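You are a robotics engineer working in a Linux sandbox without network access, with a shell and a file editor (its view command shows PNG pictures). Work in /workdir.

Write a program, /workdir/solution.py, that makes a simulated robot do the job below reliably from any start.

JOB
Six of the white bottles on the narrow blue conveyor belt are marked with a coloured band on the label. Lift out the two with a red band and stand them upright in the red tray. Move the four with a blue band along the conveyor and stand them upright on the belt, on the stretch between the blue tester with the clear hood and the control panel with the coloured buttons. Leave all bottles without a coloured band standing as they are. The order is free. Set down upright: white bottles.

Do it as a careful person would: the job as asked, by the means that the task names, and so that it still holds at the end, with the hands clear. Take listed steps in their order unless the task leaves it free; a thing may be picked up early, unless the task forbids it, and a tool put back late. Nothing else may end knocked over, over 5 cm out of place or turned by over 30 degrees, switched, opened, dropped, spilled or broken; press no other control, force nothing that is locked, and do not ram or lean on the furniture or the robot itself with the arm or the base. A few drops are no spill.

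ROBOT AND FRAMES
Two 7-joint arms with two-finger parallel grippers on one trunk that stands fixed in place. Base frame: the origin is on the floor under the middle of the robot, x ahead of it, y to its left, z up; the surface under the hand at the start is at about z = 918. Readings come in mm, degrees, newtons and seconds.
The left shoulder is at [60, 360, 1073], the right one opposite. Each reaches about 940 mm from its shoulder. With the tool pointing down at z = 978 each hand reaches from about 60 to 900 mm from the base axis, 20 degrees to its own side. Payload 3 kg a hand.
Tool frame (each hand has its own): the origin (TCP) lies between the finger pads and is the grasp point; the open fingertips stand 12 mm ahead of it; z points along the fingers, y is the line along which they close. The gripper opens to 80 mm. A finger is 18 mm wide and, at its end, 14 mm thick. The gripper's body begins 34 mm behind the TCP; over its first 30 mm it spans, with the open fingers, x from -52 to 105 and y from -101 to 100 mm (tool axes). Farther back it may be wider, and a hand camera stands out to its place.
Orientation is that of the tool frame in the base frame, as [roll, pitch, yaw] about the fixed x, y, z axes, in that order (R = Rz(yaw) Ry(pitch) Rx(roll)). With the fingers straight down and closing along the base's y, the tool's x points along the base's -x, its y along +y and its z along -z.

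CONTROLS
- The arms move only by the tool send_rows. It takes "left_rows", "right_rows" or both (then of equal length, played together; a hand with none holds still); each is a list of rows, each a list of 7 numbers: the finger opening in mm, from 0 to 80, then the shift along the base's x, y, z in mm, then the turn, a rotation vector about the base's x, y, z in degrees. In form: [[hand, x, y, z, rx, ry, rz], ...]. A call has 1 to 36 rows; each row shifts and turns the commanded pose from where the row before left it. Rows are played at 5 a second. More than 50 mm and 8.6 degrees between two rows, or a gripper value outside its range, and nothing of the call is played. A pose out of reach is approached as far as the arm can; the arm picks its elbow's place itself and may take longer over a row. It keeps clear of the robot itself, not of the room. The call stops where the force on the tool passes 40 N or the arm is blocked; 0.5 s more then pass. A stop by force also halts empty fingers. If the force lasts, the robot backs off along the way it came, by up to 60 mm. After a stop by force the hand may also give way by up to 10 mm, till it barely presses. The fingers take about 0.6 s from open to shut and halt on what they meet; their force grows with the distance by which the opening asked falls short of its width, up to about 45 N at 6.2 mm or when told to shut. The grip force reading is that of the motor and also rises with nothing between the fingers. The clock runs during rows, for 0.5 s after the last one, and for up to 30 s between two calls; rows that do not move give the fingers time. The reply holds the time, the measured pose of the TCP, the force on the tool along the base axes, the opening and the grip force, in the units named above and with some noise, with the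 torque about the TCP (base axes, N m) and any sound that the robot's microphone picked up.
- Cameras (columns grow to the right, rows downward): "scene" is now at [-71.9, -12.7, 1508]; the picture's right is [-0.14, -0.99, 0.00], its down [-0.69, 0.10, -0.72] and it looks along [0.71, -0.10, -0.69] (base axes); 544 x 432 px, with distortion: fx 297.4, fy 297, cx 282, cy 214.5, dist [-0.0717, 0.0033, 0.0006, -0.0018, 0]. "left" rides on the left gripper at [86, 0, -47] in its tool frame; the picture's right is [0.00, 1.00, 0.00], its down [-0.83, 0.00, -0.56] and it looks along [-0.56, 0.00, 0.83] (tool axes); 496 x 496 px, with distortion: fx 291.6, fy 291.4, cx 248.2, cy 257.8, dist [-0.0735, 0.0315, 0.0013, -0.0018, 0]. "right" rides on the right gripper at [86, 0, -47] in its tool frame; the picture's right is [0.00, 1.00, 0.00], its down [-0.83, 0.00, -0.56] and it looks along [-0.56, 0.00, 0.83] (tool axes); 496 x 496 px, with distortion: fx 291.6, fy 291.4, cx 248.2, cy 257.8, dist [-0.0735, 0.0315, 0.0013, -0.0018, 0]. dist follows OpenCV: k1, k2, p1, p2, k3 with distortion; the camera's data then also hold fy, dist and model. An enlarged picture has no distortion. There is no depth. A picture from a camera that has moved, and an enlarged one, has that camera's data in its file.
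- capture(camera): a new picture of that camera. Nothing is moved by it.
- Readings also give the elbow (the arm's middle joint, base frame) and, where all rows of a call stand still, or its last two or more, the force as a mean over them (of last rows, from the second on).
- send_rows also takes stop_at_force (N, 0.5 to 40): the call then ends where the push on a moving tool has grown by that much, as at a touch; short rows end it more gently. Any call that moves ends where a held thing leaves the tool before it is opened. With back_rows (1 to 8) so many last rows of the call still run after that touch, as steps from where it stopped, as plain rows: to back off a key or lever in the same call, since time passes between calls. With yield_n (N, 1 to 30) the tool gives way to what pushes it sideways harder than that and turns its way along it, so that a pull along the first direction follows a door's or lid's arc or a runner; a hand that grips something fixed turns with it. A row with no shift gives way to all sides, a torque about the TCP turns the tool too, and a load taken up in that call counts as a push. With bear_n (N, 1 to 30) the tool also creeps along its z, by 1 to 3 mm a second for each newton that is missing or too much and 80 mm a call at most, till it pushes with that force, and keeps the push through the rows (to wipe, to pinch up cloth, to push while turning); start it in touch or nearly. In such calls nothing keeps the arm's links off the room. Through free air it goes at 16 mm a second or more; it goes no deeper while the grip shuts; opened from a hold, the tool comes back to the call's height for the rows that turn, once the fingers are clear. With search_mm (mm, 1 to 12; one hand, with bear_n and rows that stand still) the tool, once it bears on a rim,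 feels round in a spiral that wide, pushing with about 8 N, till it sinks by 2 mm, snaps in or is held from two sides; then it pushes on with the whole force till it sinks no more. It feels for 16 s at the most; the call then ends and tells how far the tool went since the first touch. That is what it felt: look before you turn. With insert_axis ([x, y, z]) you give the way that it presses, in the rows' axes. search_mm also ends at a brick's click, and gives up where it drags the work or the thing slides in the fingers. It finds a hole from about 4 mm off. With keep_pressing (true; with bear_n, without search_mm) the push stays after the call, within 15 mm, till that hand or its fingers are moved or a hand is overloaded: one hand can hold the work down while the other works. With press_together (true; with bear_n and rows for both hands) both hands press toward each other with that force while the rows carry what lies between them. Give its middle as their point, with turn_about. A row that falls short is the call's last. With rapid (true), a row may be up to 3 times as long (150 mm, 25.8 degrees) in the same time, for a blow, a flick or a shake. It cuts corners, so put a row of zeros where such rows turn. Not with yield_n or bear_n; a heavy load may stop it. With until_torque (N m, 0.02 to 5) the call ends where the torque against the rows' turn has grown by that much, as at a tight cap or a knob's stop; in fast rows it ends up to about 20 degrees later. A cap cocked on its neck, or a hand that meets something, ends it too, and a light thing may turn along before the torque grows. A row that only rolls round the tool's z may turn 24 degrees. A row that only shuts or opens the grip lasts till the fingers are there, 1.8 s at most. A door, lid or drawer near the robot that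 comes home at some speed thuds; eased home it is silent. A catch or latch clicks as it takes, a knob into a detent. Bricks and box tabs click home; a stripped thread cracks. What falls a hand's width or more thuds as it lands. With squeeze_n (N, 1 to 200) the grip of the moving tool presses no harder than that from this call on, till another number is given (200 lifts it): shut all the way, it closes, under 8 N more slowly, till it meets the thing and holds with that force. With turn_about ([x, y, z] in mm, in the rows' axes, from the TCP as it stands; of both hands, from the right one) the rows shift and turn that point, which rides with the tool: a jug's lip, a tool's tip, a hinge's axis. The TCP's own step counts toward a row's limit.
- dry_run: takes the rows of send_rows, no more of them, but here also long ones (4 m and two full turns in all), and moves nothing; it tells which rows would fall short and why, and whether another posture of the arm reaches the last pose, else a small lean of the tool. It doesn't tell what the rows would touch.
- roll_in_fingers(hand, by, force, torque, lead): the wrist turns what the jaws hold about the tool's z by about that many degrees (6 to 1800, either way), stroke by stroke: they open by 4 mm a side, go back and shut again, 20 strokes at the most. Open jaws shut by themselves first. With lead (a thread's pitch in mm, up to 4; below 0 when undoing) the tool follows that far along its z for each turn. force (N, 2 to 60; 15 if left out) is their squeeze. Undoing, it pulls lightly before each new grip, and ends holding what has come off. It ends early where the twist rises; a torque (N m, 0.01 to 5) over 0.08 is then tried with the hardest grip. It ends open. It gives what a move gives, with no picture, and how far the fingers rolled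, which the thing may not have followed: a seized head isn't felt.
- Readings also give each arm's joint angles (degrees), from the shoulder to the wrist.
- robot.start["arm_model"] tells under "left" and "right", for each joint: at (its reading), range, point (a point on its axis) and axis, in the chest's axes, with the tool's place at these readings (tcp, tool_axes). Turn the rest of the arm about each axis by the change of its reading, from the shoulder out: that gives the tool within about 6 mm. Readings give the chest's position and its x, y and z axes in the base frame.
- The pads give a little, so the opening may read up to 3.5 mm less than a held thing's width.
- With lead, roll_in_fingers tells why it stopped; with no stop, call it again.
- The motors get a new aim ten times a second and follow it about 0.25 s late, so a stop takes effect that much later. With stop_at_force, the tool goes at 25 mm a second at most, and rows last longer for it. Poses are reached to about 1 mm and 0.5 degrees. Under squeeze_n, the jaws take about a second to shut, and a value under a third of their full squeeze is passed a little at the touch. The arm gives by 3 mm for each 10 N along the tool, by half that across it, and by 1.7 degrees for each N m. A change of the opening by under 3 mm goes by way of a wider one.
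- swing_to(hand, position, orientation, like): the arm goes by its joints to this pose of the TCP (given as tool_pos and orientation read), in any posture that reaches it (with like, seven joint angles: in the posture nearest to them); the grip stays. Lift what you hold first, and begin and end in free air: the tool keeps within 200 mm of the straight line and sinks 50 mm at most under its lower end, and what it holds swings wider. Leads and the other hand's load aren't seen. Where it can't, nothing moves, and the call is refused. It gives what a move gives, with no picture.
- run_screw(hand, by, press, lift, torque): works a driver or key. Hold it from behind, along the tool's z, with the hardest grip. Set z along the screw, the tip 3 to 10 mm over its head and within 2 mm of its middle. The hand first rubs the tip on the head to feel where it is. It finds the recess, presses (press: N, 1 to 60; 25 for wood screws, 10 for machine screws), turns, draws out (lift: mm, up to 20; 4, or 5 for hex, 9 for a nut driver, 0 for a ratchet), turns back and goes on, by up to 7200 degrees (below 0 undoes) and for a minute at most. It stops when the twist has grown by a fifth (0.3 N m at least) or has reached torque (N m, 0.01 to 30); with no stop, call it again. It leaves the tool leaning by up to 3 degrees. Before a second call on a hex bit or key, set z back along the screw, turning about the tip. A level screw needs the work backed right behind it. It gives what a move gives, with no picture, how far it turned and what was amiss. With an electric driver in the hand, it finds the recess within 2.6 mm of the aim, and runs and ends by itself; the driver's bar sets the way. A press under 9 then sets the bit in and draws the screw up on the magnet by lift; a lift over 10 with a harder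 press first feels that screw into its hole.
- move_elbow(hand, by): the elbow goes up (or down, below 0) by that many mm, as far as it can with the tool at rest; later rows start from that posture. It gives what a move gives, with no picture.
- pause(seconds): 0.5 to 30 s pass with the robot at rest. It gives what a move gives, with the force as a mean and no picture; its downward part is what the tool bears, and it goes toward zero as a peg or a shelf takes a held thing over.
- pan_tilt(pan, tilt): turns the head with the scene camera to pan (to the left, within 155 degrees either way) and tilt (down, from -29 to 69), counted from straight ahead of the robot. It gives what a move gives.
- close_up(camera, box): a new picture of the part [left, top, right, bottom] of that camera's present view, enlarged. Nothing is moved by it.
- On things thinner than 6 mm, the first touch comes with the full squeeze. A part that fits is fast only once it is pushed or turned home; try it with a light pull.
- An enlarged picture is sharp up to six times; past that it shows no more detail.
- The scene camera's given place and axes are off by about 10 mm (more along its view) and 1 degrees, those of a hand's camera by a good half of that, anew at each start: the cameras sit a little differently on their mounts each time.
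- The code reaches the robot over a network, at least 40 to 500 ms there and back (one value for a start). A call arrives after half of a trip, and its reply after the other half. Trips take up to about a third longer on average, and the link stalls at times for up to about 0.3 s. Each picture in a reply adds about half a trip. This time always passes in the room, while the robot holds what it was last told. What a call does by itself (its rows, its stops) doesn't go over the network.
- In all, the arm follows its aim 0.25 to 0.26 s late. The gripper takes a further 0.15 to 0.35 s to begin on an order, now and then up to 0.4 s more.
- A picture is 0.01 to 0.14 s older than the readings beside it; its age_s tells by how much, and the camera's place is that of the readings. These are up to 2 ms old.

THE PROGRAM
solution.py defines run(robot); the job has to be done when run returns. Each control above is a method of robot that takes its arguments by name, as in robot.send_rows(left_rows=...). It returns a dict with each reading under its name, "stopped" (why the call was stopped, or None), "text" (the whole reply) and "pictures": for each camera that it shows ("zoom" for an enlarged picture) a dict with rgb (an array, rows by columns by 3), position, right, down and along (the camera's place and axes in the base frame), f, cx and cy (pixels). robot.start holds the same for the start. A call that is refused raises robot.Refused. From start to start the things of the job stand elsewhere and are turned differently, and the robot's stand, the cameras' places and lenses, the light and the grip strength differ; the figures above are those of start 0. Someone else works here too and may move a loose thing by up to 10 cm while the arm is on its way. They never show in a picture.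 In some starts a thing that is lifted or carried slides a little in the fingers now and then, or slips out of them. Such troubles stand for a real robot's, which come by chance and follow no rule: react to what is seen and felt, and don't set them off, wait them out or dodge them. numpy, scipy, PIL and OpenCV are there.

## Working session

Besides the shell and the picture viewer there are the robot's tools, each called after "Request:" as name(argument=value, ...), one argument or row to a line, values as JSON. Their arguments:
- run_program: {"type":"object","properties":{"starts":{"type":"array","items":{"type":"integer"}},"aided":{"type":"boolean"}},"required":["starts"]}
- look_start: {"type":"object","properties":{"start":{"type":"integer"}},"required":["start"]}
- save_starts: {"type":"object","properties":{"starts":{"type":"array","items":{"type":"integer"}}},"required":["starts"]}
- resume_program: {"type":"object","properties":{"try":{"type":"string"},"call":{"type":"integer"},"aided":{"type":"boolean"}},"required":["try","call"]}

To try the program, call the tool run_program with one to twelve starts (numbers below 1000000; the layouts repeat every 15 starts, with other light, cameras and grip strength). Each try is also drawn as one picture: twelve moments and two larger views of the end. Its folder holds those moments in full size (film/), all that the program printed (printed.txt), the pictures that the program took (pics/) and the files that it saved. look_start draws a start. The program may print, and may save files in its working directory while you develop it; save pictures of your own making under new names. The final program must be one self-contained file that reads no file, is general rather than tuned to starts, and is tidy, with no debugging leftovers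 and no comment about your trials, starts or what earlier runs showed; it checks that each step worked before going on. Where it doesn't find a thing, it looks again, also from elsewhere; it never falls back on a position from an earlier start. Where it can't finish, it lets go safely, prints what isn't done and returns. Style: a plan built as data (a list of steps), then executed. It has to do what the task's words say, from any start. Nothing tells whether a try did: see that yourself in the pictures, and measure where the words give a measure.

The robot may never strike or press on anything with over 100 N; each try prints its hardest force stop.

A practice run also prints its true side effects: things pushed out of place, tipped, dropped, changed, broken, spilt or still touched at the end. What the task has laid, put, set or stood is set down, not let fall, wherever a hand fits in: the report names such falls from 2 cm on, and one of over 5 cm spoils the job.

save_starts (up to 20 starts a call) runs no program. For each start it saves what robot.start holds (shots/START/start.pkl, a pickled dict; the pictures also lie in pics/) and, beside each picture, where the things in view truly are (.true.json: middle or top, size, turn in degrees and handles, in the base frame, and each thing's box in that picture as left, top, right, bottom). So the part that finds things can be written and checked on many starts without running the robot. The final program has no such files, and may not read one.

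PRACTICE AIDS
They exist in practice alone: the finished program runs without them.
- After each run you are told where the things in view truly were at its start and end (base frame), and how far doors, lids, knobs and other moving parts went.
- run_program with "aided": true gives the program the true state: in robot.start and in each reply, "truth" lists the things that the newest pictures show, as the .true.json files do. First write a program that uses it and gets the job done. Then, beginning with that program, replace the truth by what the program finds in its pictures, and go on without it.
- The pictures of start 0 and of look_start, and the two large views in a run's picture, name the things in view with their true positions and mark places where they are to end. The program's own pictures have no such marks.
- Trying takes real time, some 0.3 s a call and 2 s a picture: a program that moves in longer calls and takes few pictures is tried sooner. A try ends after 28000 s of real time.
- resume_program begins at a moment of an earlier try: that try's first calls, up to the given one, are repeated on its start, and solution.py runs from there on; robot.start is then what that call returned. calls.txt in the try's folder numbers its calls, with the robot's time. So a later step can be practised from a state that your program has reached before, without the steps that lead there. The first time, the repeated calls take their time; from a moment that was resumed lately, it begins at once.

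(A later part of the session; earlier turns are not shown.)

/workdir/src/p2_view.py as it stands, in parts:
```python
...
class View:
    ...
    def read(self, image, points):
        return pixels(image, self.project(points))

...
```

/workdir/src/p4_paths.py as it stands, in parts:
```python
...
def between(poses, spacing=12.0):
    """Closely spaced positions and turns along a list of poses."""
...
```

```bash
cd /workdir; cat src/p3_world.py src/p4_paths.py
```

```text
# ---------------------------------------------------------------- the map

@dataclass(eq=False)
class Bottle:
    xy: np.ndarray
    error: float = 99.0          # how far off xy may be
    seen: int = 0                # number of the last look that showed it
    votes: dict = field(default_factory=lambda: {"plain": 0.01, "red": 0.0, "blue": 0.0})

    @property
    def band(self):
        return max(self.votes, key=self.votes.get)


@dataclass
class Frame:
    """A place and a heading on the bench, with local coordinates along and across that heading."""
    origin: np.ndarray
    angle: float

    def to_base(self, local):
        return self.origin + np.asarray(local, float) @ unit(np.array([self.angle, self.angle + 90]))

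    def to_local(self, xy):
        return (np.asarray(xy)[..., :2] - self.origin) @ unit(np.array([self.angle, self.angle + 90])).T


def cells(raster, xy, step=1):
    index = np.rint((xy[..., :2] - AREA_MIN) / step).astype(int)
    return raster[np.clip(index[..., 0], 0, raster.shape[0] - 1), np.clip(index[..., 1], 0, raster.shape[1] - 1)]


def top_view(views, colour, low, high, z):
    """How much of a colour the views show at height z, on a 2 mm raster of the bench."""
    places = at_height(area_grid(2), z)
    total, weight = 0.0, 1e-3
    for view in views:
        where = view.project(places)
        visible = pixels(view.open_mask(), where)
        total = total + visible * pixels(ramp(getattr(view, colour), low, high) * (view.bright > 0.12), where)
        weight = weight + visible
    return total / weight


def best_frame(score, start, stages):
    """Coarse to fine search over (x, y, angle). A stage is (spans, steps, width of the edge probes)."""
    best = np.array(start, float)
    for spans, steps, width in stages:
        tried = best + grid(*[np.arange(-a, a + b / 2, b) for a, b in zip(spans, steps)]).reshape(-1, 3)
        axes = np.stack([unit(tried[:, 2]), unit(tried[:, 2] + 90)], 1)
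        scores = score(lambda raster, local: cells(raster, tried[:, None, :2] + local @ axes, 2), width)
        best = tried[scores >= scores.max() - 0.004].mean(0) if width < 5 else tried[scores.argmax()]
    return Frame(best[:2], best[2]), scores.max()


class World:
    """What is known of the bench. In the belt's frame x runs across it, away from the robot, y along it."""

    def __init__(self):
        self.bottles = []
        self.belt = self.tray = None
        self.tester_y = self.panel_y = None
        self.looks = 0

    def marked(self, band=None):
        return [b for b in self.bottles if b.band != "plain" and band in (None, b.band)]

    def floor(self, xy):
        if self.tray and (np.abs(self.tray.to_local(xy)) < TRAY_HALF).all():
            return TRAY_Z
        return BENCH_Z if self.belt and abs(self.belt.to_local(xy)[0]) > BELT_HALF + 8 else BELT_Z

    def stretch(self):
        """From where to where along the belt the blue bottles belong."""
        return self.panel_y + 20, self.tester_y - 82

    def is_home(self, bottle):
        if bottle.band == "red":
            return bool((np.abs(self.tray.to_local(bottle.xy)) < TRAY_HALF - BODY_R).all())
        across, along = self.belt.to_local(bottle.xy)
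        return abs(across) < BELT_HALF - BODY_R and self.stretch()[0] + 25 < along < self.stretch()[1] - 25

    def homes(self, band):
        """Places for the bottles with this band, the preferred ones first."""
        if band == "red":
            return self.tray.to_base([[-42, 0], [42, 0], [0, 0], [-55, 25], [55, -25], [-55, -25], [55, 25]])
        far, near = self.stretch()
        along = np.arange(near - 62, far + 40, -58)
        return self.belt.to_base([[0, y] for y in [*along[:WANTED["blue"]][::-1], *along[WANTED["blue"]:]]])

    def obstacles(self, skip=None):
        """Everything as upright prisms: (corners, rounding, top)."""
        def box(x0, x1, y0, y1, top):
            return self.belt.to_base([[x0, y0], [x1, y0], [x1, y1], [x0, y1]]), 0, top

        things = []
        for bottle in self.bottles:
            if bottle is not skip:
                things += [([bottle.xy], BODY_R, BELT_Z + SHOULDER_H), ([bottle.xy], CAP_R, BELT_Z + TOP_H)]
                if bottle.band == "plain" and self.belt and self.belt.to_local(bottle.xy)[0] < -85:
                    things.append(([bottle.xy], 62, 945))                      # the tray that it stands in
        if self.tray:
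            rim = self.tray.to_base((TRAY_HALF - 3) * [[1, 1], [1, -1], [-1, -1], [-1, 1]])
            things += [([rim[k - 1], rim[k]], 3, TRAY_RIM_Z) for k in range(4)]
        if self.belt:
            things.append(box(90, 450, -900, 900, 1018))                       # glassware and tools behind the belt
            if self.tester_y is None:
                things.append(box(106, 450, -900, 900, 1100))
            else:
                y = self.tester_y
                things += [box(78, 280, y - 82, y + 82, 984),                  # the tester, its hood and handle
                           box(137, 280, y - 57, y + 57, 1100), box(106, 140, y - 44, y + 44, 1090)]
            if self.panel_y is not None:
                y = self.panel_y
                things += [box(-290, -70, y - 110, y, 1000), box(-290, -70, y - 500, y - 110, 1060),
                           box(48, 72, y - 85, y + 20, 960), box(45, 70, y - 44, y - 17, 1046)]   # gate and lever
        return things

    def heights(self, around, above=0.0, skip=None):
        """A 1 mm raster of the obstacles' tops, each grown sideways and upward."""
        raster = np.full(AREA_SIZE, BENCH_Z, np.float32)
        for corners, rounding, top in sorted(self.obstacles(skip), key=lambda thing: thing[2]):
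            corners = np.rint((np.array(corners) - AREA_MIN)[:, ::-1] * 16).astype(np.int32)
            cv2.fillConvexPoly(raster, corners, top + above, shift=4)
            if rounding + around >= 1:
                cv2.polylines(raster, [np.vstack([corners, corners[:1]])], True, top + above,
                              int(round(2 * (rounding + around))), shift=4)
        return raster

    # ---- what the pictures add

    def absorb(self, view, slack=0.0):
        """Brings the bottles up to date with a view. A view with slack is too coarse to rule one out."""
        self.looks += 1
        unseen = list(self.bottles)
        for cap in sorted(view.caps, key=lambda c: -c.fit):
            middle = view.locate(cap.pixel, BELT_Z + CAP_H)
            middle = view.locate(cap.pixel, self.floor(middle) + CAP_H)
            if self.belt and self.belt.to_local(middle)[0] > 100 + slack:
                continue
            error = slack + (0.3 + 1.5 / view.scale(middle)) / cap.fit ** 2
            bottle = min(self.bottles, key=lambda b: distance(b.xy, middle), default=None)
            if bottle is None or distance(bottle.xy, middle) > 30:
                bottle = Bottle(middle[:2])
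                self.bottles.append(bottle)
            elif bottle in unseen:
                unseen.remove(bottle)
            else:
                continue
            if error < 1.3 * bottle.error or distance(bottle.xy, middle) > 2 * error + 2:
                bottle.xy, bottle.error = middle[:2], error
            bottle.seen = self.looks
        tops, visible = self.heights(-1.0), view.open_mask()

        def in_sight(points, beyond):
            rays = view.position - points
            rays /= np.linalg.norm(rays, axis=-1, keepdims=True)
            along = points[..., None, :] + rays[..., None, :] * np.arange(beyond, 260, 4)[:, None]
            return (cells(tops, along) < along[..., 2]).all(-1) & (view.read(visible, points) > 0.99)

        for bottle in list(self.bottles):
            if bottle not in unseen:
                read_band(view, bottle, self.floor(bottle.xy), in_sight)
            elif not slack:
                lid = at_height(bottle.xy + 9 * unit(np.arange(0, 360, 45)), BELT_Z + TOP_H + 1)
                if view.scale(lid[0]) > 0.6 and in_sight(lid, 4).all() and view.read(view.gold, lid).mean() < 0.3:
                    self.bottles.remove(bottle)

    def find_belt(self, views):
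        blue = top_view(views, "blue", 0.12, 0.3, BELT_Z)
        along = np.arange(-600, 400, 12.0)

        def score(read, width):
            def line(across):
                return read(blue, np.stack([np.full_like(along, across), along], -1))
            return sum((line(side * (BELT_HALF - width)) - line(side * (BELT_HALF + width))).mean(1) for side in (-1, 1))

        belt, fit = best_frame(score, (750, 0, 0), [((300, 0, 24), (6, 1, 1), 10), ((10, 0, 1.5), (1, 1, 0.15), 3)])
        if fit > 0.25:
            self.belt = belt
        return fit > 0.25

    def find_tester(self, views):
        """The tester is the blue top with a green button and display just behind the belt."""
        blue, green = top_view(views, "blue", 0.08, 0.2, 968), top_view(views, "green", 0.12, 0.3, 972)
        along = np.arange(-700, 700, 2.0)
        strip = self.belt.to_base(grid(np.arange(80, 136, 4.0), along))
        blue, green = cells(blue, strip, 2), cells(green, strip, 2)
        cover = ramp(np.maximum(blue, green).mean(0), 0.15, 0.45)
        shape = np.r_[-np.ones(15), np.ones(80), -np.ones(15)] / 80
        score = np.convolve(cover, shape, "same") * (np.convolve(green.mean(0), np.ones(80) / 80, "same") > 0.02)
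        if score.max() > 0.6:
            self.tester_y = along[score > score.max() - 0.03].mean()
        return score.max() > 0.6

    def find_panel(self, views):
        """The panel begins just before its green button, which has a red one beside it."""
        places = area_grid(2)
        across, along = np.moveaxis(self.belt.to_local(places), -1, 0)
        for view in views:
            green = ndimage.uniform_filter(top_view([view], "green", 0.12, 0.3, 968), 5) > 0.7
            red = ndimage.uniform_filter(top_view([view], "red", 0.25, 0.5, 968), 5) > 0.7
            labels, count = ndimage.label(green & (across > -330) & (across < -80) & (along < self.tester_y - 250))
            for button in sorted((places[labels == k].mean(0) for k in range(1, count + 1)), key=lambda p: -p[1]):
                if red[distance(places, button - 46 * unit(self.belt.angle + 90)) < 20].any():
                    self.panel_y = self.belt.to_local(button)[1] + 55
                    return True
        return False

    def find_tray(self, views):
        """Fits the tray's outline to the edge of the red patch; parts of it may be hidden."""
        rim, foot = (top_view(views, "red", 0.4, 0.6, z) for z in (TRAY_RIM_Z - 2, BENCH_Z + 2))
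        body = ndimage.uniform_filter(rim, 45)
        if body.max() < 0.35:
            return False
        sides = [(np.array(side), t) for side in ((1, 0), (-1, 0), (0, 1), (0, -1))
                 for t in np.linspace(-0.85, 0.85, 9 if side[0] else 13)]
        edge = np.array([(side + t * np.abs(side[::-1])) * TRAY_HALF for side, t in sides])
        outward = np.array([side for side, _ in sides])
        inside = grid(np.linspace(-85, 85, 6), np.linspace(-55, 55, 4)).reshape(-1, 2)

        def score(read, width):
            def red(out):
                return np.minimum(read(rim, edge + outward * out), read(foot, edge + outward * (out - 2)))
            return 0.7 * (red(-width) - red(width)).mean(1) + 0.3 * read(rim, inside).mean(1)

        start = (*area_grid(2)[body > 0.9 * body.max()].mean(0), 0)
        tray, fit = best_frame(score, start, [((90, 90, 90), (10, 10, 6), 12), ((12, 12, 6), (3, 3, 2), 6),
                                              ((5, 5, 3), (1, 1, 0.75), 3)])
        if fit < 0.55:
            return False
        if self.tray:
            tray.angle += 180 * round((self.tray.angle - tray.angle) / 180)
            self.follow_tray(tray)
        self.tray = tray
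        return True

    def follow_tray(self, tray):
        """What stands in a tray that was moved has gone with it."""
        if distance(tray.origin, self.tray.origin) > 8 or abs(tray.angle - self.tray.angle) > 6:
            for bottle in self.bottles:
                if self.floor(bottle.xy) == TRAY_Z:
                    bottle.xy, bottle.error = tray.to_base(self.tray.to_local(bottle.xy)), 10.0


def read_band(view, bottle, floor, in_sight):
    """Adds a vote on a standing bottle's band, if enough of its label is in sight."""
    sight = view.position - at_height(bottle.xy, floor + BAND_H)
    slant = np.linalg.norm(sight[:2]) / np.linalg.norm(sight)
    band = side_points(view, bottle.xy, floor, BAND_H + np.array([-4, 0, 4]))
    paper = side_points(view, bottle.xy, floor, (46, 52, 58))
    on_band, on_paper = in_sight(band, 12), in_sight(paper, 12)
    if 14 * slant * view.scale(band[1, 4]) < 3.5 or on_band.sum() < 10 or on_paper.sum() < 8:
        return
    red, blue = (view.read(colour, band)[on_band] - np.median(view.read(colour, paper)[on_paper])
                 for colour in (view.red, view.blue))
    shares = {"red": np.mean(red > 0.25), "blue": np.mean(blue > 0.15)}
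    shares["plain"] = 0.6 * (1 - sum(shares.values()))
    for name in bottle.votes:
        bottle.votes[name] = 0.8 * bottle.votes[name] + shares[name] * on_band.mean()


# ---------------------------------------------------------------- the hand and its paths

SHOULDERS = {"left": np.array([60.0, 360.0, 1073.0]), "right": np.array([60.0, -360.0, 1073.0])}
WRIST_REACH = 702.0                  # from the shoulder to the wrist, with the elbow still bent
GRIP_H, HOVER, CLEARANCE = 89.0, 42.0, 14.0
WIDE, AJAR = 80.0, 42.0              # finger openings for looking and for going round a cap
CAMERA, CAMERA_SLANT = np.array([86.0, 0.0, -47.0]), 34.0
PAD_MIDDLE = np.array([0.0, 4.5, 2.0])    # from the middle of a pad's face
HAND_BOXES = [((-32, -103, -100), (32, 103, -34)), ((-52, -25, -100), (-32, 25, -34)),
              ((64, -20, -85), (106, 20, -34)), ((-55, -55, -170), (55, 55, -100))]
MARGINS = ((3.0, 1e4), (6.0, 6.0), (10.0, 1.5), (16.0, 0.4))     # (gap, cost of having less than that)
YAWS = np.arange(-127.5, 128, 7.5)
LEANS = (0, 8, 15, 21, 27)
EASY = 12.0                          # a carry that costs less than this is better than changing hands

Pose = namedtuple("Pose", "position turn")
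Carry = namedtuple("Carry", "cost hand lean places yaws")


def tool_turn(yaw, lean):
    """Fingers down, then leaned about their closing line toward the heading `yaw`, away from the camera."""
    angles = np.stack(np.broadcast_arrays(yaw, 180.0 - np.asarray(lean)), -1)
    return Rotation.from_euler("ZY", angles, degrees=True)


def yaw_and_lean(turn):
    axes = turn.as_matrix()
    return (heading(axes[:, 1]) + 90) % 360 - 180, np.degrees(np.arcsin(-axes[2, 0]))


def finger_boxes(opening):
    return [((-10, side * opening / 2, front), (10, side * (opening / 2 + thick), back))
            for side in (-1, 1) for thick, front, back in ((15, 12, -10), (21, -10, -22), (27, -22, -34))]


def box_points(low, high, spacing):
    points = grid(*[np.linspace(a, b, int(np.ceil(abs(b - a) / spacing)) + 1) for a, b in zip(low, high)]).reshape(-1, 3)
    return points[(np.isclose(points, low) | np.isclose(points, high)).any(1)]


def hand_points(opening):
    return np.vstack([box_points(*box, 15) for box in HAND_BOXES] + [box_points(*box, 8) for box in finger_boxes(opening)])


def reach_cost(hand, positions, turns):
    """Small within easy reach, huge beyond the arm's length or the wrist's range."""
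    axes = turns.as_matrix()
    to_shoulder = SHOULDERS[hand] - (positions - 207 * axes[..., 2])
    along = (to_shoulder * axes[..., 2]).sum(-1)
    length = np.hypot(along, np.sqrt((to_shoulder ** 2).sum(-1) - along ** 2) - 88)
    twist = np.abs((heading(axes[..., 1]) - 90 - heading(-to_shoulder) + 180) % 360 - 180)
    crossed = positions[..., 1] * np.sign(SHOULDERS[hand][1]) < -330
    return ramp(length, WRIST_REACH - 25, WRIST_REACH) + 1e4 * ((length > WRIST_REACH) | (twist > 102) | crossed)


class Room:
    """Tells how tight a pose of the hand is among the mapped obstacles."""

    def __init__(self, world, skip=None):
        self.rasters = [(world.heights(gap, gap, skip), cost) for gap, cost in MARGINS]

    def cost(self, positions, turns, opening):
        offsets = np.einsum("...ij,nj->...ni", turns.as_matrix(), hand_points(opening))
        points = (positions[..., None, :] + offsets).astype(np.float32)
        index = np.clip(np.rint(points[..., :2] - AREA_MIN).astype(np.int32), 0, np.array(AREA_SIZE) - 1)
        flat = index[..., 0] * AREA_SIZE[1] + index[..., 1]
        return sum(cost * (raster.take(flat) > points[..., 2]).any(-1) for raster, cost in self.rasters)


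def resample(points, spacing):
    run = np.r_[0, np.cumsum(np.linalg.norm(np.diff(points, axis=0), axis=1))]
    even = np.linspace(0, run[-1], int(run[-1] / spacing) + 2)
    return np.stack([np.interp(even, run, column) for column in points.T], -1)


def low_route(world, bottle, start, goal):
    """Places of the grip on a way that keeps a bottle just above the bench and wide of other things."""
    step = 5
    places = area_grid(step)

    def rise(gap):
        return np.maximum(cells(world.heights(BODY_R + gap, skip=bottle), places) - BELT_Z, 0)

    toll = 1 + 0.25 * rise(4) + 4.0 * (rise(8) > 0) + 2.0 * (rise(18) > 0) + 1.0 * (rise(38) > 0) + 1.0 * (rise(125) > 160)
    number = np.arange(toll.size).reshape(toll.shape)
    inner = number[2:-2, 2:-2].ravel()
    moves = ((1, 0), (0, 1), (1, 1), (1, -1), (2, 1), (2, -1), (1, 2), (1, -2))
    ends = [inner + dx * toll.shape[1] + dy for dx, dy in moves]
    costs = [np.hypot(*move) * (toll.flat[inner] + toll.flat[end]) for move, end in zip(moves, ends)]
    graph = sparse.csr_matrix((np.concatenate(costs), (np.tile(inner, len(moves)), np.concatenate(ends))), (toll.size,) * 2)
    _, before = dijkstra(graph, directed=False, indices=cells(number, goal, step), return_predecessors=True)
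    nodes = [cells(number, start, step)]
    while before[nodes[-1]] >= 0:
        nodes.append(before[nodes[-1]])
    way = resample(np.vstack([start, places.reshape(-1, 2)[nodes[1:-1]], goal]), 2.0)
    way[1:-1] = ndimage.gaussian_filter1d(way, 4, axis=0, mode="nearest")[1:-1]
    way = resample(way, 8.0)
    tops = np.maximum(cells(world.heights(BODY_R + 2, skip=bottle), way), BELT_Z)
    tops = ndimage.gaussian_filter1d(ndimage.maximum_filter1d(tops, 13, mode="nearest"), 1.5, mode="nearest")
    return at_height(way, tops + CLEARANCE + GRIP_H)


def plan_carry(world, room, hand, lean, places, first_yaw=None, picking=True):
    """The best turn of the hand at each place of a route. None where the hand can't follow it."""
    turns = tool_turn(YAWS, lean)

    def end_cost(xy):
        grip = at_height(xy, world.floor(xy) + GRIP_H)
        above = grip + UP * HOVER
        return 3 * (room.cost(grip, turns, AJAR) + reach_cost(hand, above, turns)) + np.abs(YAWS) / 200

    total = end_cost(places[0]) if picking else np.zeros(len(YAWS))
    if first_yaw is not None:
        total = total + 1e4 * (np.abs(YAWS - first_yaw) > 3.8)
    last = end_cost(places[-1])
    if total.min() >= 1e4 or last.min() >= 1e4:
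        return None
    options = []
    for place in places:
        shifted = np.stack([np.r_[np.inf, total[:-1]] + 0.08, total, np.r_[total[1:], np.inf] + 0.08])
        options.append(shifted.argmin(0) - 1)
        total = shifted.min(0) + room.cost(place, turns, 2 * CAP_R) * 0.3 + reach_cost(hand, place, turns) * 0.1
    total = total + last
    if total.min() >= 1e3:
        return None
    choice = [total.argmin()]
    for option in options[::-1]:
        choice.append(choice[-1] + option[choice[-1]])
    return Carry(total.min() + (lean / 9) ** 2, hand, lean, np.vstack([places[0], places]), YAWS[choice[::-1]])


def poses_of(carry):
    yaws = ndimage.gaussian_filter1d(carry.yaws, 1.0, mode="nearest")
    yaws[[0, -1]] = carry.yaws[[0, -1]]
    return [Pose(place, tool_turn(yaw, carry.lean)) for place, yaw in zip(carry.places, yaws)]


def best_carry(world, bottle, start, goal, hands, ruled_out=()):
    places, room = low_route(world, bottle, start, goal), Room(world, bottle)
    carries = [plan_carry(world, room, hand, lean, places)
               for hand in hands for lean in LEANS if (hand, lean) not in ruled_out]
    return min(filter(None, carries), key=lambda carry: carry.cost, default=None)


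def between(poses, spacing=12.0):
    """Closely spaced positions and turns along a list of poses."""
    positions = np.array([pose.position for pose in poses])
    turns = Rotation.concatenate([pose.turn for pose in poses])
    lengths = np.maximum(np.linalg.norm(np.diff(positions, axis=0), axis=1), 130 * (turns[1:] * turns[:-1].inv()).magnitude())
    run = np.r_[0, np.cumsum(lengths + 1e-6)]
    even = np.linspace(0, run[-1], int(run[-1] / spacing) + 2)
    return np.stack([np.interp(even, run, column) for column in positions.T], -1), Slerp(run, turns)(even)


def free_way(world, hand, start, goal, opening):
    """Poses for the empty hand: straight if there is room, else drawn up and back on the way."""
    room = Room(world)

    def aside(pose, z, back):
        position = pose.position.copy()
        position[2] = max(position[2], z)
        if world.belt and back is not None:
            position[:2] -= unit(world.belt.angle) * max(world.belt.to_local(position)[0] + back, 0)
        return Pose(position, pose.turn)

    def cost(way):
        positions, turns = between([start] + way)
        tight = np.minimum(room.cost(positions, turns, opening), 300)
        return tight.sum() + np.minimum(reach_cost(hand, positions, turns), 30).sum() + 0.1 * len(positions)

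    ways = [[goal]] + [[aside(start, z, back), aside(goal, z, back), goal]
                       for z in (1060, 1095, 1135) for back in (None, 40, 130)]
    return min(ways, key=cost)


def viewpoint(world, hand, aim, swing=0.0, span=230.0):
    """A pose from which the hand's camera sees a place; `swing` turns it off the arm's own heading."""
    room = Room(world)
    aim = at_height(aim, BELT_Z + 70)
    for more, share in ((0, 1), (50, 1), (50, 0.5), (120, 0.5), (220, 0), (350, 0)):
        yaw = heading(aim - SHOULDERS[hand]) + swing * share
        for lean in (0, 10, 20):
            turn = tool_turn(yaw, lean)
            camera = aim + (span + more) * tool_turn(yaw, lean + CAMERA_SLANT - 4).apply(-UP)
            position = camera - turn.apply(CAMERA)
            position[2] = np.clip(position[2], 1095, 1260)
            if distance(position, SHOULDERS[hand]) > 260 and room.cost(position, turn, WIDE) + reach_cost(hand, position, turn) < 0.9:
                return Pose(position, turn)
    raise Trouble("no place to look from")
```

```bash
cd /workdir; cat src/p5_arm.py src/p6_job.py
```

```text
# ---------------------------------------------------------------- the arms

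class Arm:
    def __init__(self, robot, hand):
        self.robot, self.hand = robot, hand
        self.mount = np.zeros(6)
        self.opening = WIDE
        self.load = None
        self.parked = False
        self.note(robot.start)

    def note(self, reply):
        self.pose = Pose(np.array(reply[self.hand + "_tool_pos"], float),
                         Rotation.from_euler("xyz", reply[self.hand + "_orientation"], degrees=True))
        self.width = reply[self.hand + "_grip_width"]

    def rows(self, positions, turns):
        shifts = np.diff(positions, axis=0)
        twists = (turns[1:] * turns[:-1].inv()).as_rotvec(degrees=True)
        return [[self.opening, *shift.tolist(), *twist.tolist()] for shift, twist in zip(shifts, twists)]

    def send(self, rows, **options):
        """Plays rows. Gives the reason if they were stopped."""
        for first in range(0, len(rows), 36):
            reply = self.robot.send_rows(**{self.hand + "_rows": rows[first:first + 36]}, **options)
            self.note(reply)
            if reply["stopped"]:
                return reply["stopped"]
        return None

    def glide(self, poses, speed, **options):
        """Goes through poses with a gentle start and end. Gives the reason if it was stopped."""
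        self.parked = False
        positions, turns = between([self.pose, *poses], 0.5)
        length = (len(positions) - 1) * 0.5
        count = int(np.ceil(length / (0.2 * speed))) + (2 if speed > 30 else 0)
        pace = np.minimum(np.minimum(np.arange(count), np.arange(count)[::-1]) + 1, 3 if speed > 30 else 1)
        stops = np.rint(np.r_[0, np.cumsum(pace)] / pace.sum() * (len(positions) - 1)).astype(int)
        return self.send(self.rows(positions[stops], turns[stops]), **options)

    def move(self, poses, speed=90.0, within=8.0, **options):
        """Like glide, but it has to get there."""
        stopped = self.glide(poses, speed, **options)
        if stopped:
            raise Trouble(f"{self.hand} arm stopped: {stopped}")
        if np.linalg.norm(self.pose.position - poses[-1].position) > within:
            raise Trouble(f"{self.hand} arm fell short")

    def raised(self, by):
        return Pose(self.pose.position + UP * by, self.pose.turn)

    def fingers(self, opening):
        self.opening = opening
        self.send([[opening, 0, 0, 0, 0, 0, 0]] * 3)

    def holds(self):
        return abs(self.width - 2 * CAP_R + 1) < 4.5

    def can_follow(self, poses):
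        positions = np.array([pose.position for pose in [self.pose, *poses]])
        turns = Rotation.concatenate([pose.turn for pose in [self.pose, *poses]])
        return "would fall short" not in self.robot.dry_run(**{self.hand + "_rows": self.rows(positions, turns)})["text"]

    def in_base(self, points):
        return self.pose.position + self.pose.turn.apply(points)

    def pads(self):
        return self.in_base([PAD_MIDDLE * [1, side, 1] + [0, side * self.width / 2, 0] for side in (-1, 1)])

    def look(self):
        hiding = [self.in_base(box_points(np.array(low) + [-2, 0, 0], np.array(high) + [2, 0, 0], 99))
                  for low, high in finger_boxes(self.width - 3)]
        if self.load:
            hiding.append(self.pose.position + box_points((-20, -20, -GRIP_H - 10), (20, 20, 10), 200))
        view = View(self.robot.capture(camera=self.hand)["pictures"][self.hand], self.mount, hiding)
        find_caps(view)
        return view


# ---------------------------------------------------------------- the job

Step = namedtuple("Step", "action subject")


class Job:
    def __init__(self, robot):
        self.robot = robot
        self.arms = {hand: Arm(robot, hand) for hand in SHOULDERS}
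        self.world = World()
        self.scene_mount = np.zeros(6)
        self.scene_view = None
        self.setbacks = {}
        self.last_place = None

    # ---- getting about

    def travel(self, arm, goal, opening):
        for other in self.arms.values():
            if other is not arm:
                self.park(other)
        way = free_way(self.world, arm.hand, arm.pose, goal, max(opening, arm.opening))
        arm.opening = opening
        arm.move(way, 170)

    def park(self, arm):
        if not arm.parked:
            goal = Pose(np.array([330, 540 * np.sign(SHOULDERS[arm.hand][1]), 1220.0]), tool_turn(0, 0))
            way = free_way(self.world, arm.hand, arm.pose, goal, arm.opening)
            arm.move(way, 200, within=40)
            arm.parked = True

    def nearest_arm(self, xy):
        return min(self.arms.values(), key=lambda arm: distance(xy, SHOULDERS[arm.hand]))

    # ---- looking

    def from_head(self, around=None, half=0.0):
        """A picture of the scene camera: all of it, or enlarged around a place."""
        hiding = [arm.in_base(box_points(*box, 999)) for arm in self.arms.values()
                  for box in HAND_BOXES + finger_boxes(arm.width) + [((-90, -90, -300), (90, 90, -110))]]
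        hiding += [arm.pose.position + box_points((-22, -22, -GRIP_H - 12), (22, 22, 10), 999)
                   for arm in self.arms.values() if arm.load]
        if around is None:
            self.scene_view = View(self.robot.capture(camera="scene")["pictures"]["scene"], self.scene_mount, hiding)
            return self.scene_view
        whole, middle = self.scene_view, at_height(around, BELT_Z + 45)
        size = np.minimum(2 * half * whole.scale(middle) / whole.size[0], 1) * whole.size
        corner = np.clip(whole.project(middle) - size / 2, 0, whole.size - size)
        box = [int(v) for v in (*corner, *(corner + size))]
        view = View(self.robot.close_up(camera="scene", box=box)["pictures"]["zoom"], self.scene_mount, hiding)
        find_caps(view)
        return view

    def from_hand(self, arm, aim, swing=0.0, span=230.0):
        self.travel(arm, viewpoint(self.world, arm.hand, aim, swing, span), WIDE)
        return arm.look()

    def look_at(self, aim, swing=0.0, span=230.0, arm=None):
        view = self.from_hand(arm or self.nearest_arm(aim), aim, swing, span)
        self.world.absorb(view)
        return view

    def overview(self):
        """With the arms aside, the head finds the belt and, roughly, the bottles on it."""
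        for arm in self.arms.values():
            self.park(arm)
        for pan, tilt in ((0, 44), (0, 32), (-15, 40), (15, 40)):
            self.robot.pan_tilt(pan=pan, tilt=tilt)
            rough = World()
            if rough.find_belt([self.from_head()]):
                views = [self.from_head(rough.belt.to_base([-50, y]), 270) for y in (330, -80)]
                for view in views:
                    rough.absorb(view, slack=6)
                if rough.marked():
                    self.world.belt = rough.belt
                    return rough, views
        raise Trouble("found no belt with banded bottles")

    def survey(self):
        """Calibrates the cameras and maps the bench."""
        world = self.world
        rough, head_views = self.overview()
        views = {}
        for hand, arm in self.arms.items():
            nearest = sorted(rough.marked(), key=lambda b: distance(b.xy, SHOULDERS[hand]))[:4]
            aim = np.mean([b.xy for b in nearest], axis=0)
            views[hand] = []
            for swing, span in ((-40, 220), (0, 290), (40, 220), (0, 190), (20, 330), (-20, 260)):
                views[hand].append(self.from_hand(arm, aim, swing, span))
                if len(views[hand]) == 1:
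                    pads = arm.pads()
                if len(views[hand]) >= 4 and calibrate_hand(views[hand], pads):
                    break
            else:
                raise Trouble(f"could not calibrate the {hand} camera")
        near_views = views["left"] + views["right"]
        world.find_belt(near_views)
        for view in near_views:
            world.absorb(view)
        known = [at_height(b.xy, world.floor(b.xy) + CAP_H) for b in world.bottles if b.error < 4]
        if not calibrate_scene(head_views, np.array(known)):
            raise Trouble("could not calibrate the scene camera")
        for view in head_views:
            world.absorb(view, slack=6)
        self.find_stretch(views["right"])
        self.find_tray()

    def find_stretch(self, views):
        world = self.world
        for y in (0, -200, 200, -400):
            if world.find_tester(views[-4:]):
                break
            views = [self.look_at(world.belt.to_base([40, y]), span=320)]
        else:
            raise Trouble("found no tester")
        views = views[-4:]
        for y, swing in ((-290, 0), (-420, -35), (-550, -35), (-350, -60)):
            views.append(self.look_at(world.belt.to_base([-50, world.tester_y + y]), swing, 300))
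            if len(views) > 5 and world.find_panel([*views[-2:], self.scene_view]) or world.find_panel(views[-1:]):
                break
        else:
            raise Trouble("found no control panel")
        tester, panel = (world.belt.to_base([0, y]) for y in (world.tester_y, world.panel_y))
        world.find_belt(views)
        world.tester_y, world.panel_y = (world.belt.to_local(xy)[1] for xy in (tester, panel))

    def find_tray(self):
        if self.world.find_tray([self.from_head()]):
            return
        for arm in self.arms.values():
            self.park(arm)
        if self.world.find_tray([self.from_head()]):
            return
        for y in (-250, 50, 300):
            if self.world.find_tray([self.look_at(np.array([480.0, y]), span=380)]):
                return
        raise Trouble("found no red tray")

    def search(self, band):
        """Looks for a missing bottle: where the last trouble was, then all over the bench."""
        world = self.world

        def complete():
            return len(world.marked(band)) >= WANTED[band]

        for swing, span in ((0, 230), (35, 330)):
            if self.last_place is not None and not complete():
                self.look_at(self.last_place, swing, span)
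        if complete():
            return
        for arm in self.arms.values():
            self.park(arm)
        for place in grid([-50.0, -380.0], [-330.0, 0.0, 330.0]).reshape(-1, 2):
            if not complete():
                world.absorb(self.from_head(world.belt.to_base(place), 250), slack=6)
        for swing in (-25, 25):
            for y in (250, 50, -150, -350):
                if not complete():
                    self.look_at(world.belt.to_base([-20, y]), swing, 280)
        if not complete():
            raise Trouble(f"a bottle with a {band} band is missing")

    def inspect(self, band):
        """Sees for itself that the bottles with this band stand where they belong."""
        world = self.world
        since = world.looks
        if band == "red":
            self.find_tray()
        for swing in (0, 35, -35):
            self.look_at(np.mean([b.xy for b in world.marked(band)] or world.homes(band), axis=0), swing, 250)
            if sum(b.seen > since and world.is_home(b) for b in world.marked(band)) >= WANTED[band]:
                return
        world.bottles = [b for b in world.bottles if b.band != band or b.seen > since or not world.is_home(b)]
        raise Trouble(f"the bottles with a {band} band are not all in place")

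    # ---- handling

    def free_home(self, bottle):
        others = [b.xy for b in self.world.bottles if b is not bottle]
        for gap in (54, 46):
            for home in self.world.homes(bottle.band):
                if not others or distance(others, home).min() > gap:
                    return home
        raise Trouble("no free place to set the bottle")

    def spare_place(self, bottle, near, hands):
        """A clear place on the bench, close to `near` and in easy reach of these hands."""
        world = self.world
        places = area_grid(10).reshape(-1, 2)
        across = world.belt.to_local(places)[:, 0]
        price = distance(places, near) + 1e5 * ((across > -95) | (across < -420) | (np.abs(places[:, 1]) > 330))
        price += 1e5 * (np.abs(world.tray.to_local(places)) < TRAY_HALF).all(1)
        for gap, cost in ((12, 1e5), (35, 300), (70, 80)):
            price += cost * (cells(world.heights(BODY_R + gap, skip=bottle), places) > BELT_Z)
        for hand in hands:
            price += 10 * np.maximum(distance(places, SHOULDERS[hand]) - 720, 0)
        return places[price.argmin()]

    def choose_carry(self, bottle, ruled_out):
        """Straight to its home if one hand can do that with ease, else to where the other hand takes over."""
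        world = self.world
        home = self.free_home(bottle)
        direct = best_carry(world, bottle, bottle.xy, home, SHOULDERS, ruled_out)
        if direct is None or direct.cost > EASY:
            relay = self.spare_place(bottle, (bottle.xy + home) / 2, SHOULDERS)
            first = best_carry(world, bottle, bottle.xy, relay, SHOULDERS, ruled_out)
            if first and distance(relay, bottle.xy) > 40 and (direct is None or first.cost + EASY < direct.cost):
                return first, lambda: self.spare_place(bottle, relay, SHOULDERS)
        if direct is None:
            raise Trouble("no way to move the bottle")
        return direct, lambda: self.free_home(bottle)

    def grip_pose(self, xy, yaw, lean, above=0.0):
        return Pose(at_height(xy, self.world.floor(xy) + GRIP_H + above), tool_turn(yaw, lean))

    def approach(self, bottle):
        """Brings a hand over a bottle and sees from there that it is the right one, in the right place."""
        band, ruled_out = bottle.band, set()
        for _ in range(8):
            carry, find_goal = self.choose_carry(bottle, ruled_out)
            arm, planned_at = self.arms[carry.hand], bottle.xy
            hover = self.grip_pose(bottle.xy, carry.yaws[0], carry.lean, HOVER)
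            self.travel(arm, hover, AJAR)
            self.world.absorb(arm.look())
            if bottle not in self.world.bottles or bottle.seen != self.world.looks or bottle.band != band:
                raise Trouble("the bottle is not where it was seen")
            if distance(bottle.xy, planned_at) > 6:
                continue
            places = low_route(self.world, bottle, bottle.xy, find_goal())
            checked = plan_carry(self.world, Room(self.world, bottle), arm.hand, carry.lean, places, carry.yaws[0])
            if checked is None:
                continue
            poses = poses_of(checked)
            trial = [self.grip_pose(bottle.xy, carry.yaws[0], carry.lean), *poses[::len(poses) // 12 + 1],
                     self.grip_pose(places[-1], checked.yaws[-1], carry.lean, HOVER)]
            if arm.can_follow(trial):
                return arm, checked, find_goal
            ruled_out.add((carry.hand, carry.lean))
        raise Trouble("found no grip on the bottle")

    def pick_up(self, arm, bottle, carry):
        grip = self.grip_pose(bottle.xy, carry.yaws[0], carry.lean)
        arm.move([Pose(grip.position + UP * 26, grip.turn)], 60)
        arm.move([grip], 25, stop_at_force=5)
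        if np.linalg.norm(arm.pose.position - grip.position) > 1.3:
            arm.move([grip], 20)
        arm.load = bottle
        arm.fingers(0.0)
        if not arm.holds():
            raise Trouble("the fingers missed the cap")

    def haul(self, arm, poses, speed):
        """Moves a held bottle and checks that it is still held."""
        try:
            arm.move(poses, speed)
        finally:
            self.last_place = arm.load.xy = arm.pose.position[:2]
            arm.load.error = 10.0
        if not arm.holds():
            raise Trouble("the bottle slipped out")

    def carry(self, arm, find_goal):
        """Takes the held bottle to its goal. On the way and over the goal, looks whether anything has moved."""
        world, bottle = self.world, arm.load
        yaw, lean = yaw_and_lean(arm.pose.turn)
        for stage in range(8):
            goal = find_goal()
            if stage and distance(goal, arm.pose.position) < (14 if bottle.band == "red" else 4):
                return
            places = low_route(world, bottle, arm.pose.position[:2], goal)
            carry = plan_carry(world, Room(world, bottle), arm.hand, lean, places, yaw, picking=False)
            if carry is None:
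                raise Trouble("the way is blocked")
            poses = poses_of(carry)
            count = len(poses) - 20 if len(poses) > 32 else len(poses)
            if poses[0].position[2] > arm.pose.position[2] + 3:
                self.haul(arm, poses[:1], 50)
            self.haul(arm, poses[:count], 110)
            yaw = carry.yaws[count - 1]
            world.find_tray([self.from_head()])
        raise Trouble("the goal keeps moving")

    def set_down(self, arm):
        """Lowers the held bottle till it stands, lets go and sees that it stays."""
        bottle, turn, xy = arm.load, arm.pose.turn, arm.pose.position[:2]
        rest = at_height(xy, self.world.floor(xy) + GRIP_H)
        if arm.pose.position[2] > rest[2] + CLEARANCE + 8:
            self.haul(arm, [Pose(rest + UP * CLEARANCE, turn)], 40)
        touched = arm.glide([Pose(rest - UP * 7, turn)], 10, stop_at_force=3)
        if not arm.holds():
            raise Trouble("the bottle slipped out")
        if not touched:
            raise Trouble("the bottle met no surface")
        self.let_go(arm)
        self.world.absorb(arm.look())
        if bottle.seen != self.world.looks:
            raise Trouble("the bottle does not stand where it was set")

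    def let_go(self, arm):
        arm.fingers(AJAR)
        arm.load = None
        arm.move([arm.raised(HOVER)], 60, within=20)

    def bring(self, bottle):
        """Moves a bottle to its home, if need be by way of a place where the hands change."""
        for _ in range(3):
            if bottle not in self.world.bottles or self.world.is_home(bottle):
                return
            self.last_place = bottle.xy
            arm, carry, find_goal = self.approach(bottle)
            self.pick_up(arm, bottle, carry)
            self.carry(arm, find_goal)
            self.set_down(arm)

    def free_hands(self):
        """After trouble: what a hand still holds is stood on the bench, and the hands are drawn up."""
        for arm in self.arms.values():
            if arm.load and arm.holds():
                try:
                    if arm.pose.position[2] > TRAY_Z + GRIP_H + 3:
                        place = self.spare_place(arm.load, arm.pose.position, [arm.hand])
                        self.carry(arm, lambda: place)
                    self.set_down(arm)
                except Trouble:
                    if arm.load and arm.holds():
                        arm.glide([Pose(at_height(arm.pose.position, BENCH_Z + GRIP_H - 7), arm.pose.turn)], 10, stop_at_force=3)
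            if arm.load:
                arm.fingers(AJAR)
                arm.load = None
            if arm.pose.position[2] < BELT_Z + GRIP_H + HOVER - 8:
                arm.glide([Pose(at_height(arm.pose.position, BELT_Z + GRIP_H + HOVER), arm.pose.turn)], 50)

    def rest(self, _=None):
        for arm in self.arms.values():
            self.park(arm)

    # ---- the plan

    def make_plan(self):
        """The steps that are left. Bottles in front and near the stretch go first, troublesome ones last."""
        world = self.world
        waiting = [b for b in world.marked() if not world.is_home(b)]
        waiting.sort(key=lambda b: (self.setbacks.get(b, 0) // 2, world.belt.to_local(b.xy) @ [1.0, 1.0]))
        missing = [band for band in WANTED if len(world.marked(band)) < WANTED[band]]
        if missing:
            return [Step("search", band) for band in missing]
        return [*(Step("bring", bottle) for bottle in waiting), *(Step("inspect", band) for band in WANTED), Step("rest", None)]

    def work(self):
        self.survey()
        for _ in range(25):
            step = None
            try:
                for step in self.make_plan():
                    getattr(self, step.action)(step.subject)
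                if step.action == "rest":
                    return True
            except Trouble as trouble:
                print(f"{step.action}: {trouble}")
                self.setbacks[step.subject] = self.setbacks.get(step.subject, 0) + 1
                self.free_hands()
                self.find_tray()
                if self.last_place is not None:
                    self.look_at(self.last_place)
        return False


def run(robot):
    job = Job(robot)
    print("done" if job.work() else "not done")
```

```bash
cd /workdir; cat dev/build.sh dev/tail.py dev/lib.py dev/mont.py dev/t3.py
```

```text
#!/bin/bash
cd /workdir; cat src/p*.py > solution.py
[ -n "$1" ] && sed "s/@MODE@/$1/" dev/tail.py >> solution.py
python3 -c "import ast;ast.parse(open('solution.py').read())" && wc -l solution.py


# ======== development logging ========
import pickle as _pk, traceback as _tb, time as _time
_MODE = "@MODE@"
_real_run = run
_LOG = []
_LAST = {}
class _Rec:
    def __init__(s, r):
        s.r = r; s.start = r.start; s.Refused = r.Refused
    def __getattr__(s, n):
        f = getattr(s.r, n)
        def g(**k):
            rep = f(**k)
            _LOG.append((n, k, {a: ({c: {x: y for x, y in p.items() if x != 'rgb'} for c, p in b.items()} if a == 'pictures' else b) for a, b in rep.items()}))
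            _LAST.update({a: b for a, b in rep.items() if a in ('clock',)})
            if rep.get('stopped'):
                h = 'left' if 'left_rows' in k else 'right'
                print(f"      #{len(_LOG)} stop: {rep['stopped']} | {rep.get(h+'_tool_pos')} w={rep.get(h+'_grip_width')} F={rep.get(h+'_wrist_force')}")
            for line in rep['text'].splitlines():
                if 'sound' in line or 'heard' in line or 'would fall' in line: print(f"      #{len(_LOG)}", line[:200])
            return rep
        return g
def _fmt(a):
    if isinstance(a, Bottle): return f"{a.band}@{np.round(a.xy,1).tolist()}"
    if isinstance(a, Arm): return f"{a.hand}@{np.round(a.pose.position,1).tolist()} w={a.width}"
    if isinstance(a, Carry): return f"carry({a.hand} cost={a.cost:.1f} lean={a.lean:.0f} yaw={a.yaws[0]}->{a.yaws[-1]} to={a.places[-1].round().tolist()} zmax={a.places[:,2].max():.0f})"
    if isinstance(a, np.ndarray): return str(a.round().tolist())
    return '' if callable(a) else str(a)
def _trace(name):
    f = getattr(Job, name)
    def g(s, *a, **k):
        print(f"  #{len(_LOG)} t={_LAST.get('clock')} {name}", *map(_fmt, a))
        return f(s, *a, **k)
    setattr(Job, name, g)
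for _n in ('search', 'inspect', 'bring', 'pick_up', 'carry', 'set_down', 'let_go', 'free_hands', 'stand_up'):
    if hasattr(Job, _n): _trace(_n)
def _dump(job):
    w = job.world
    print('MAP belt', w.belt, 'tester', w.tester_y, 'panel', w.panel_y, 'tray', w.tray)
    print('MAP', [_fmt(b) for b in w.marked()], len(w.bottles))
    print('MAP mounts', [a.mount.round(2).tolist() for a in job.arms.values()], job.scene_mount.round(2).tolist())
_survey = Job.survey
def _survey2(s):
    try: _survey(s)
    finally: _dump(s)
    if _MODE == 'survey': raise SystemExit
Job.survey = _survey2
def run(robot):
    try:
        _real_run(_Rec(robot))
    except SystemExit:
        pass
    except Exception:
        _tb.print_exc(); print(_tb.format_exc())
    finally:
        _pk.dump(_LOG, open('log.pkl', 'wb'))
import glob, types, sys, json, pickle, numpy as np
np.set_printoptions(suppress=True, precision=2, linewidth=170)
def build():
    src=''.join(open(f).read() for f in sorted(glob.glob('/workdir/src/p*.py')))
    m=types.ModuleType('S'); sys.modules['S']=m; open('/workdir/dev/_built.py','w').write(src)
    exec(compile(src,'/workdir/dev/_built.py','exec'),m.__dict__); return m
def truth(i):
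    seen={}
    for c in ['scene','left','right']:
        for t in json.load(open(f'/workdir/shots/{i%15}/pics/000_{c}.true.json'))['things']:
            p=t.get('centre',t.get('top')); seen[(t['name'],tuple(p))]=t
    X0,Y0,_=[p for (n,p) in seen if n.startswith('belt')][0]
    B=[(p[0],p[1],'red' if n[0]=='r' else 'blue') for (n,p) in seen if n.endswith('bottle') and n[0] in 'rs']
    B+=[(X0+2,Y0+v,None) for v in [417,552]+list(range(642,1200,45))]
    B+=[(X0-720+x,Y0+330+y,None) for x,y in [(554,318),(615,318),(496,321),(616,400),(496,478),(497,401),(554,482),(555,402),(616,481)]]
    tray=[(p[0],p[1],t['yaw']) for (n,p),t in seen.items() if 'tray' in n][0]
    return dict(X0=X0,Y0=Y0,B=B,tray=tray)
def picture(f):
    from PIL import Image
    p=json.load(open(f+'.json')); p['rgb']=np.array(Image.open(f+'.png').convert('RGB')); return p
import sys, numpy as np
from PIL import Image, ImageDraw
def mont(files,out,cols=2,scale=1.5):
    ims=[Image.open(f).convert('RGB') for f in files]
    w=max(i.width for i in ims); h=max(i.height for i in ims)
    rows=(len(ims)+cols-1)//cols
    W,H=int(w*scale),int(h*scale)
    M=Image.new('RGB',(W*cols,H*rows))
    for k,(i,f) in enumerate(zip(ims,files)):
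        j=i.resize((int(i.width*scale),int(i.height*scale)),Image.LANCZOS)
        ImageDraw.Draw(j).text((4,4),f.split('/')[-1],fill=(255,255,0))
        M.paste(j,((k%cols)*W,(k//cols)*H))
    M.save(out)
if __name__=='__main__':
    mont(sys.argv[4:],sys.argv[1],int(sys.argv[2]),float(sys.argv[3]))
import sys,time; sys.path.insert(0,'dev')
from lib import *; S=build(); import cv2
from scipy.spatial.transform import Rotation as Rot
from scipy import ndimage as ndi
from scipy.optimize import least_squares
log=pickle.load(open('runs/004_start0/log.pkl','rb')); print(list(log[0].keys()))
for r in log[:8]:
    if 'right_tool_pos' in r:
        p=r['pictures']['right']; R=Rot.from_euler('xyz',r['right_orientation'],degrees=True); print(R.inv().apply(p['position']-np.array(r['right_tool_pos'])))
for i in range(35):
    s=pickle.load(open(f'shots/{i}/start.pkl','rb')); T=truth(i); B=np.array([[*b[:2],1008.5+(2 if b[0]<T['X0']-90 else 0 if abs(b[0]-T['X0'])<20 else -2)] for b in T['B']])
    off=[Rot.from_euler('xyz',s[c+'_orientation'],degrees=True).inv().apply(s['pictures'][c]['position']-np.array(s[c+'_tool_pos'])) for c in ('left','right')]
    m=np.zeros(6); v=S.View(s['pictures']['left'],m); S.find_caps(v)
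    px=np.array([k.pixel for k in v.caps if k.fit>0.7])
    best=None
    for dx in (-15,0,15):
      for dy in (-15,0,15):
        m[:]=[0,0,0,dx,dy,0]
        for it in range(3):
            j=np.linalg.norm(v.project(B)[None]-px[:,None],axis=2).argmin(1)
            def f(x): m[:]=x; return np.r_[(v.project(B[j])-px).ravel(), x/[2,2,2,20,20,20]]
            r=least_squares(f,m.copy(),loss='soft_l1',f_scale=.5); m[:]=r.x
        if best is None or r.cost<best.cost: best=r
    m[:]=best.x
    print(i,off[0],off[1],len(v.caps),m,np.median(np.abs(best.fun)).round(2))
```

```bash
cd /workdir; python3 - <<'E'
import re
p='src/p4_paths.py'; s=open(p).read()
s=s.replace('''def between(poses, spacing=12.0):
    """Closely spaced positions and turns along a list of poses."""''','''def between(poses, spacing=12.0, lever=130.0):
    """Closely spaced positions and turns along a list of poses. A turn counts as the way of a point at `lever`."""''')
s=s.replace("130 * (turns[1:] * turns[:-1].inv()).magnitude())","lever * (turns[1:] * turns[:-1].inv()).magnitude())")
open(p,'w').write(s)
p='src/p5_arm.py'; s=open(p).read()
s=s.replace("between([self.pose, *poses], 0.5)","between([self.pose, *poses], 0.5, max(130, 1.6 * speed))")
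open(p,'w').write(s)
E
dev/build.sh survey
```

```text
1276 solution.py
```

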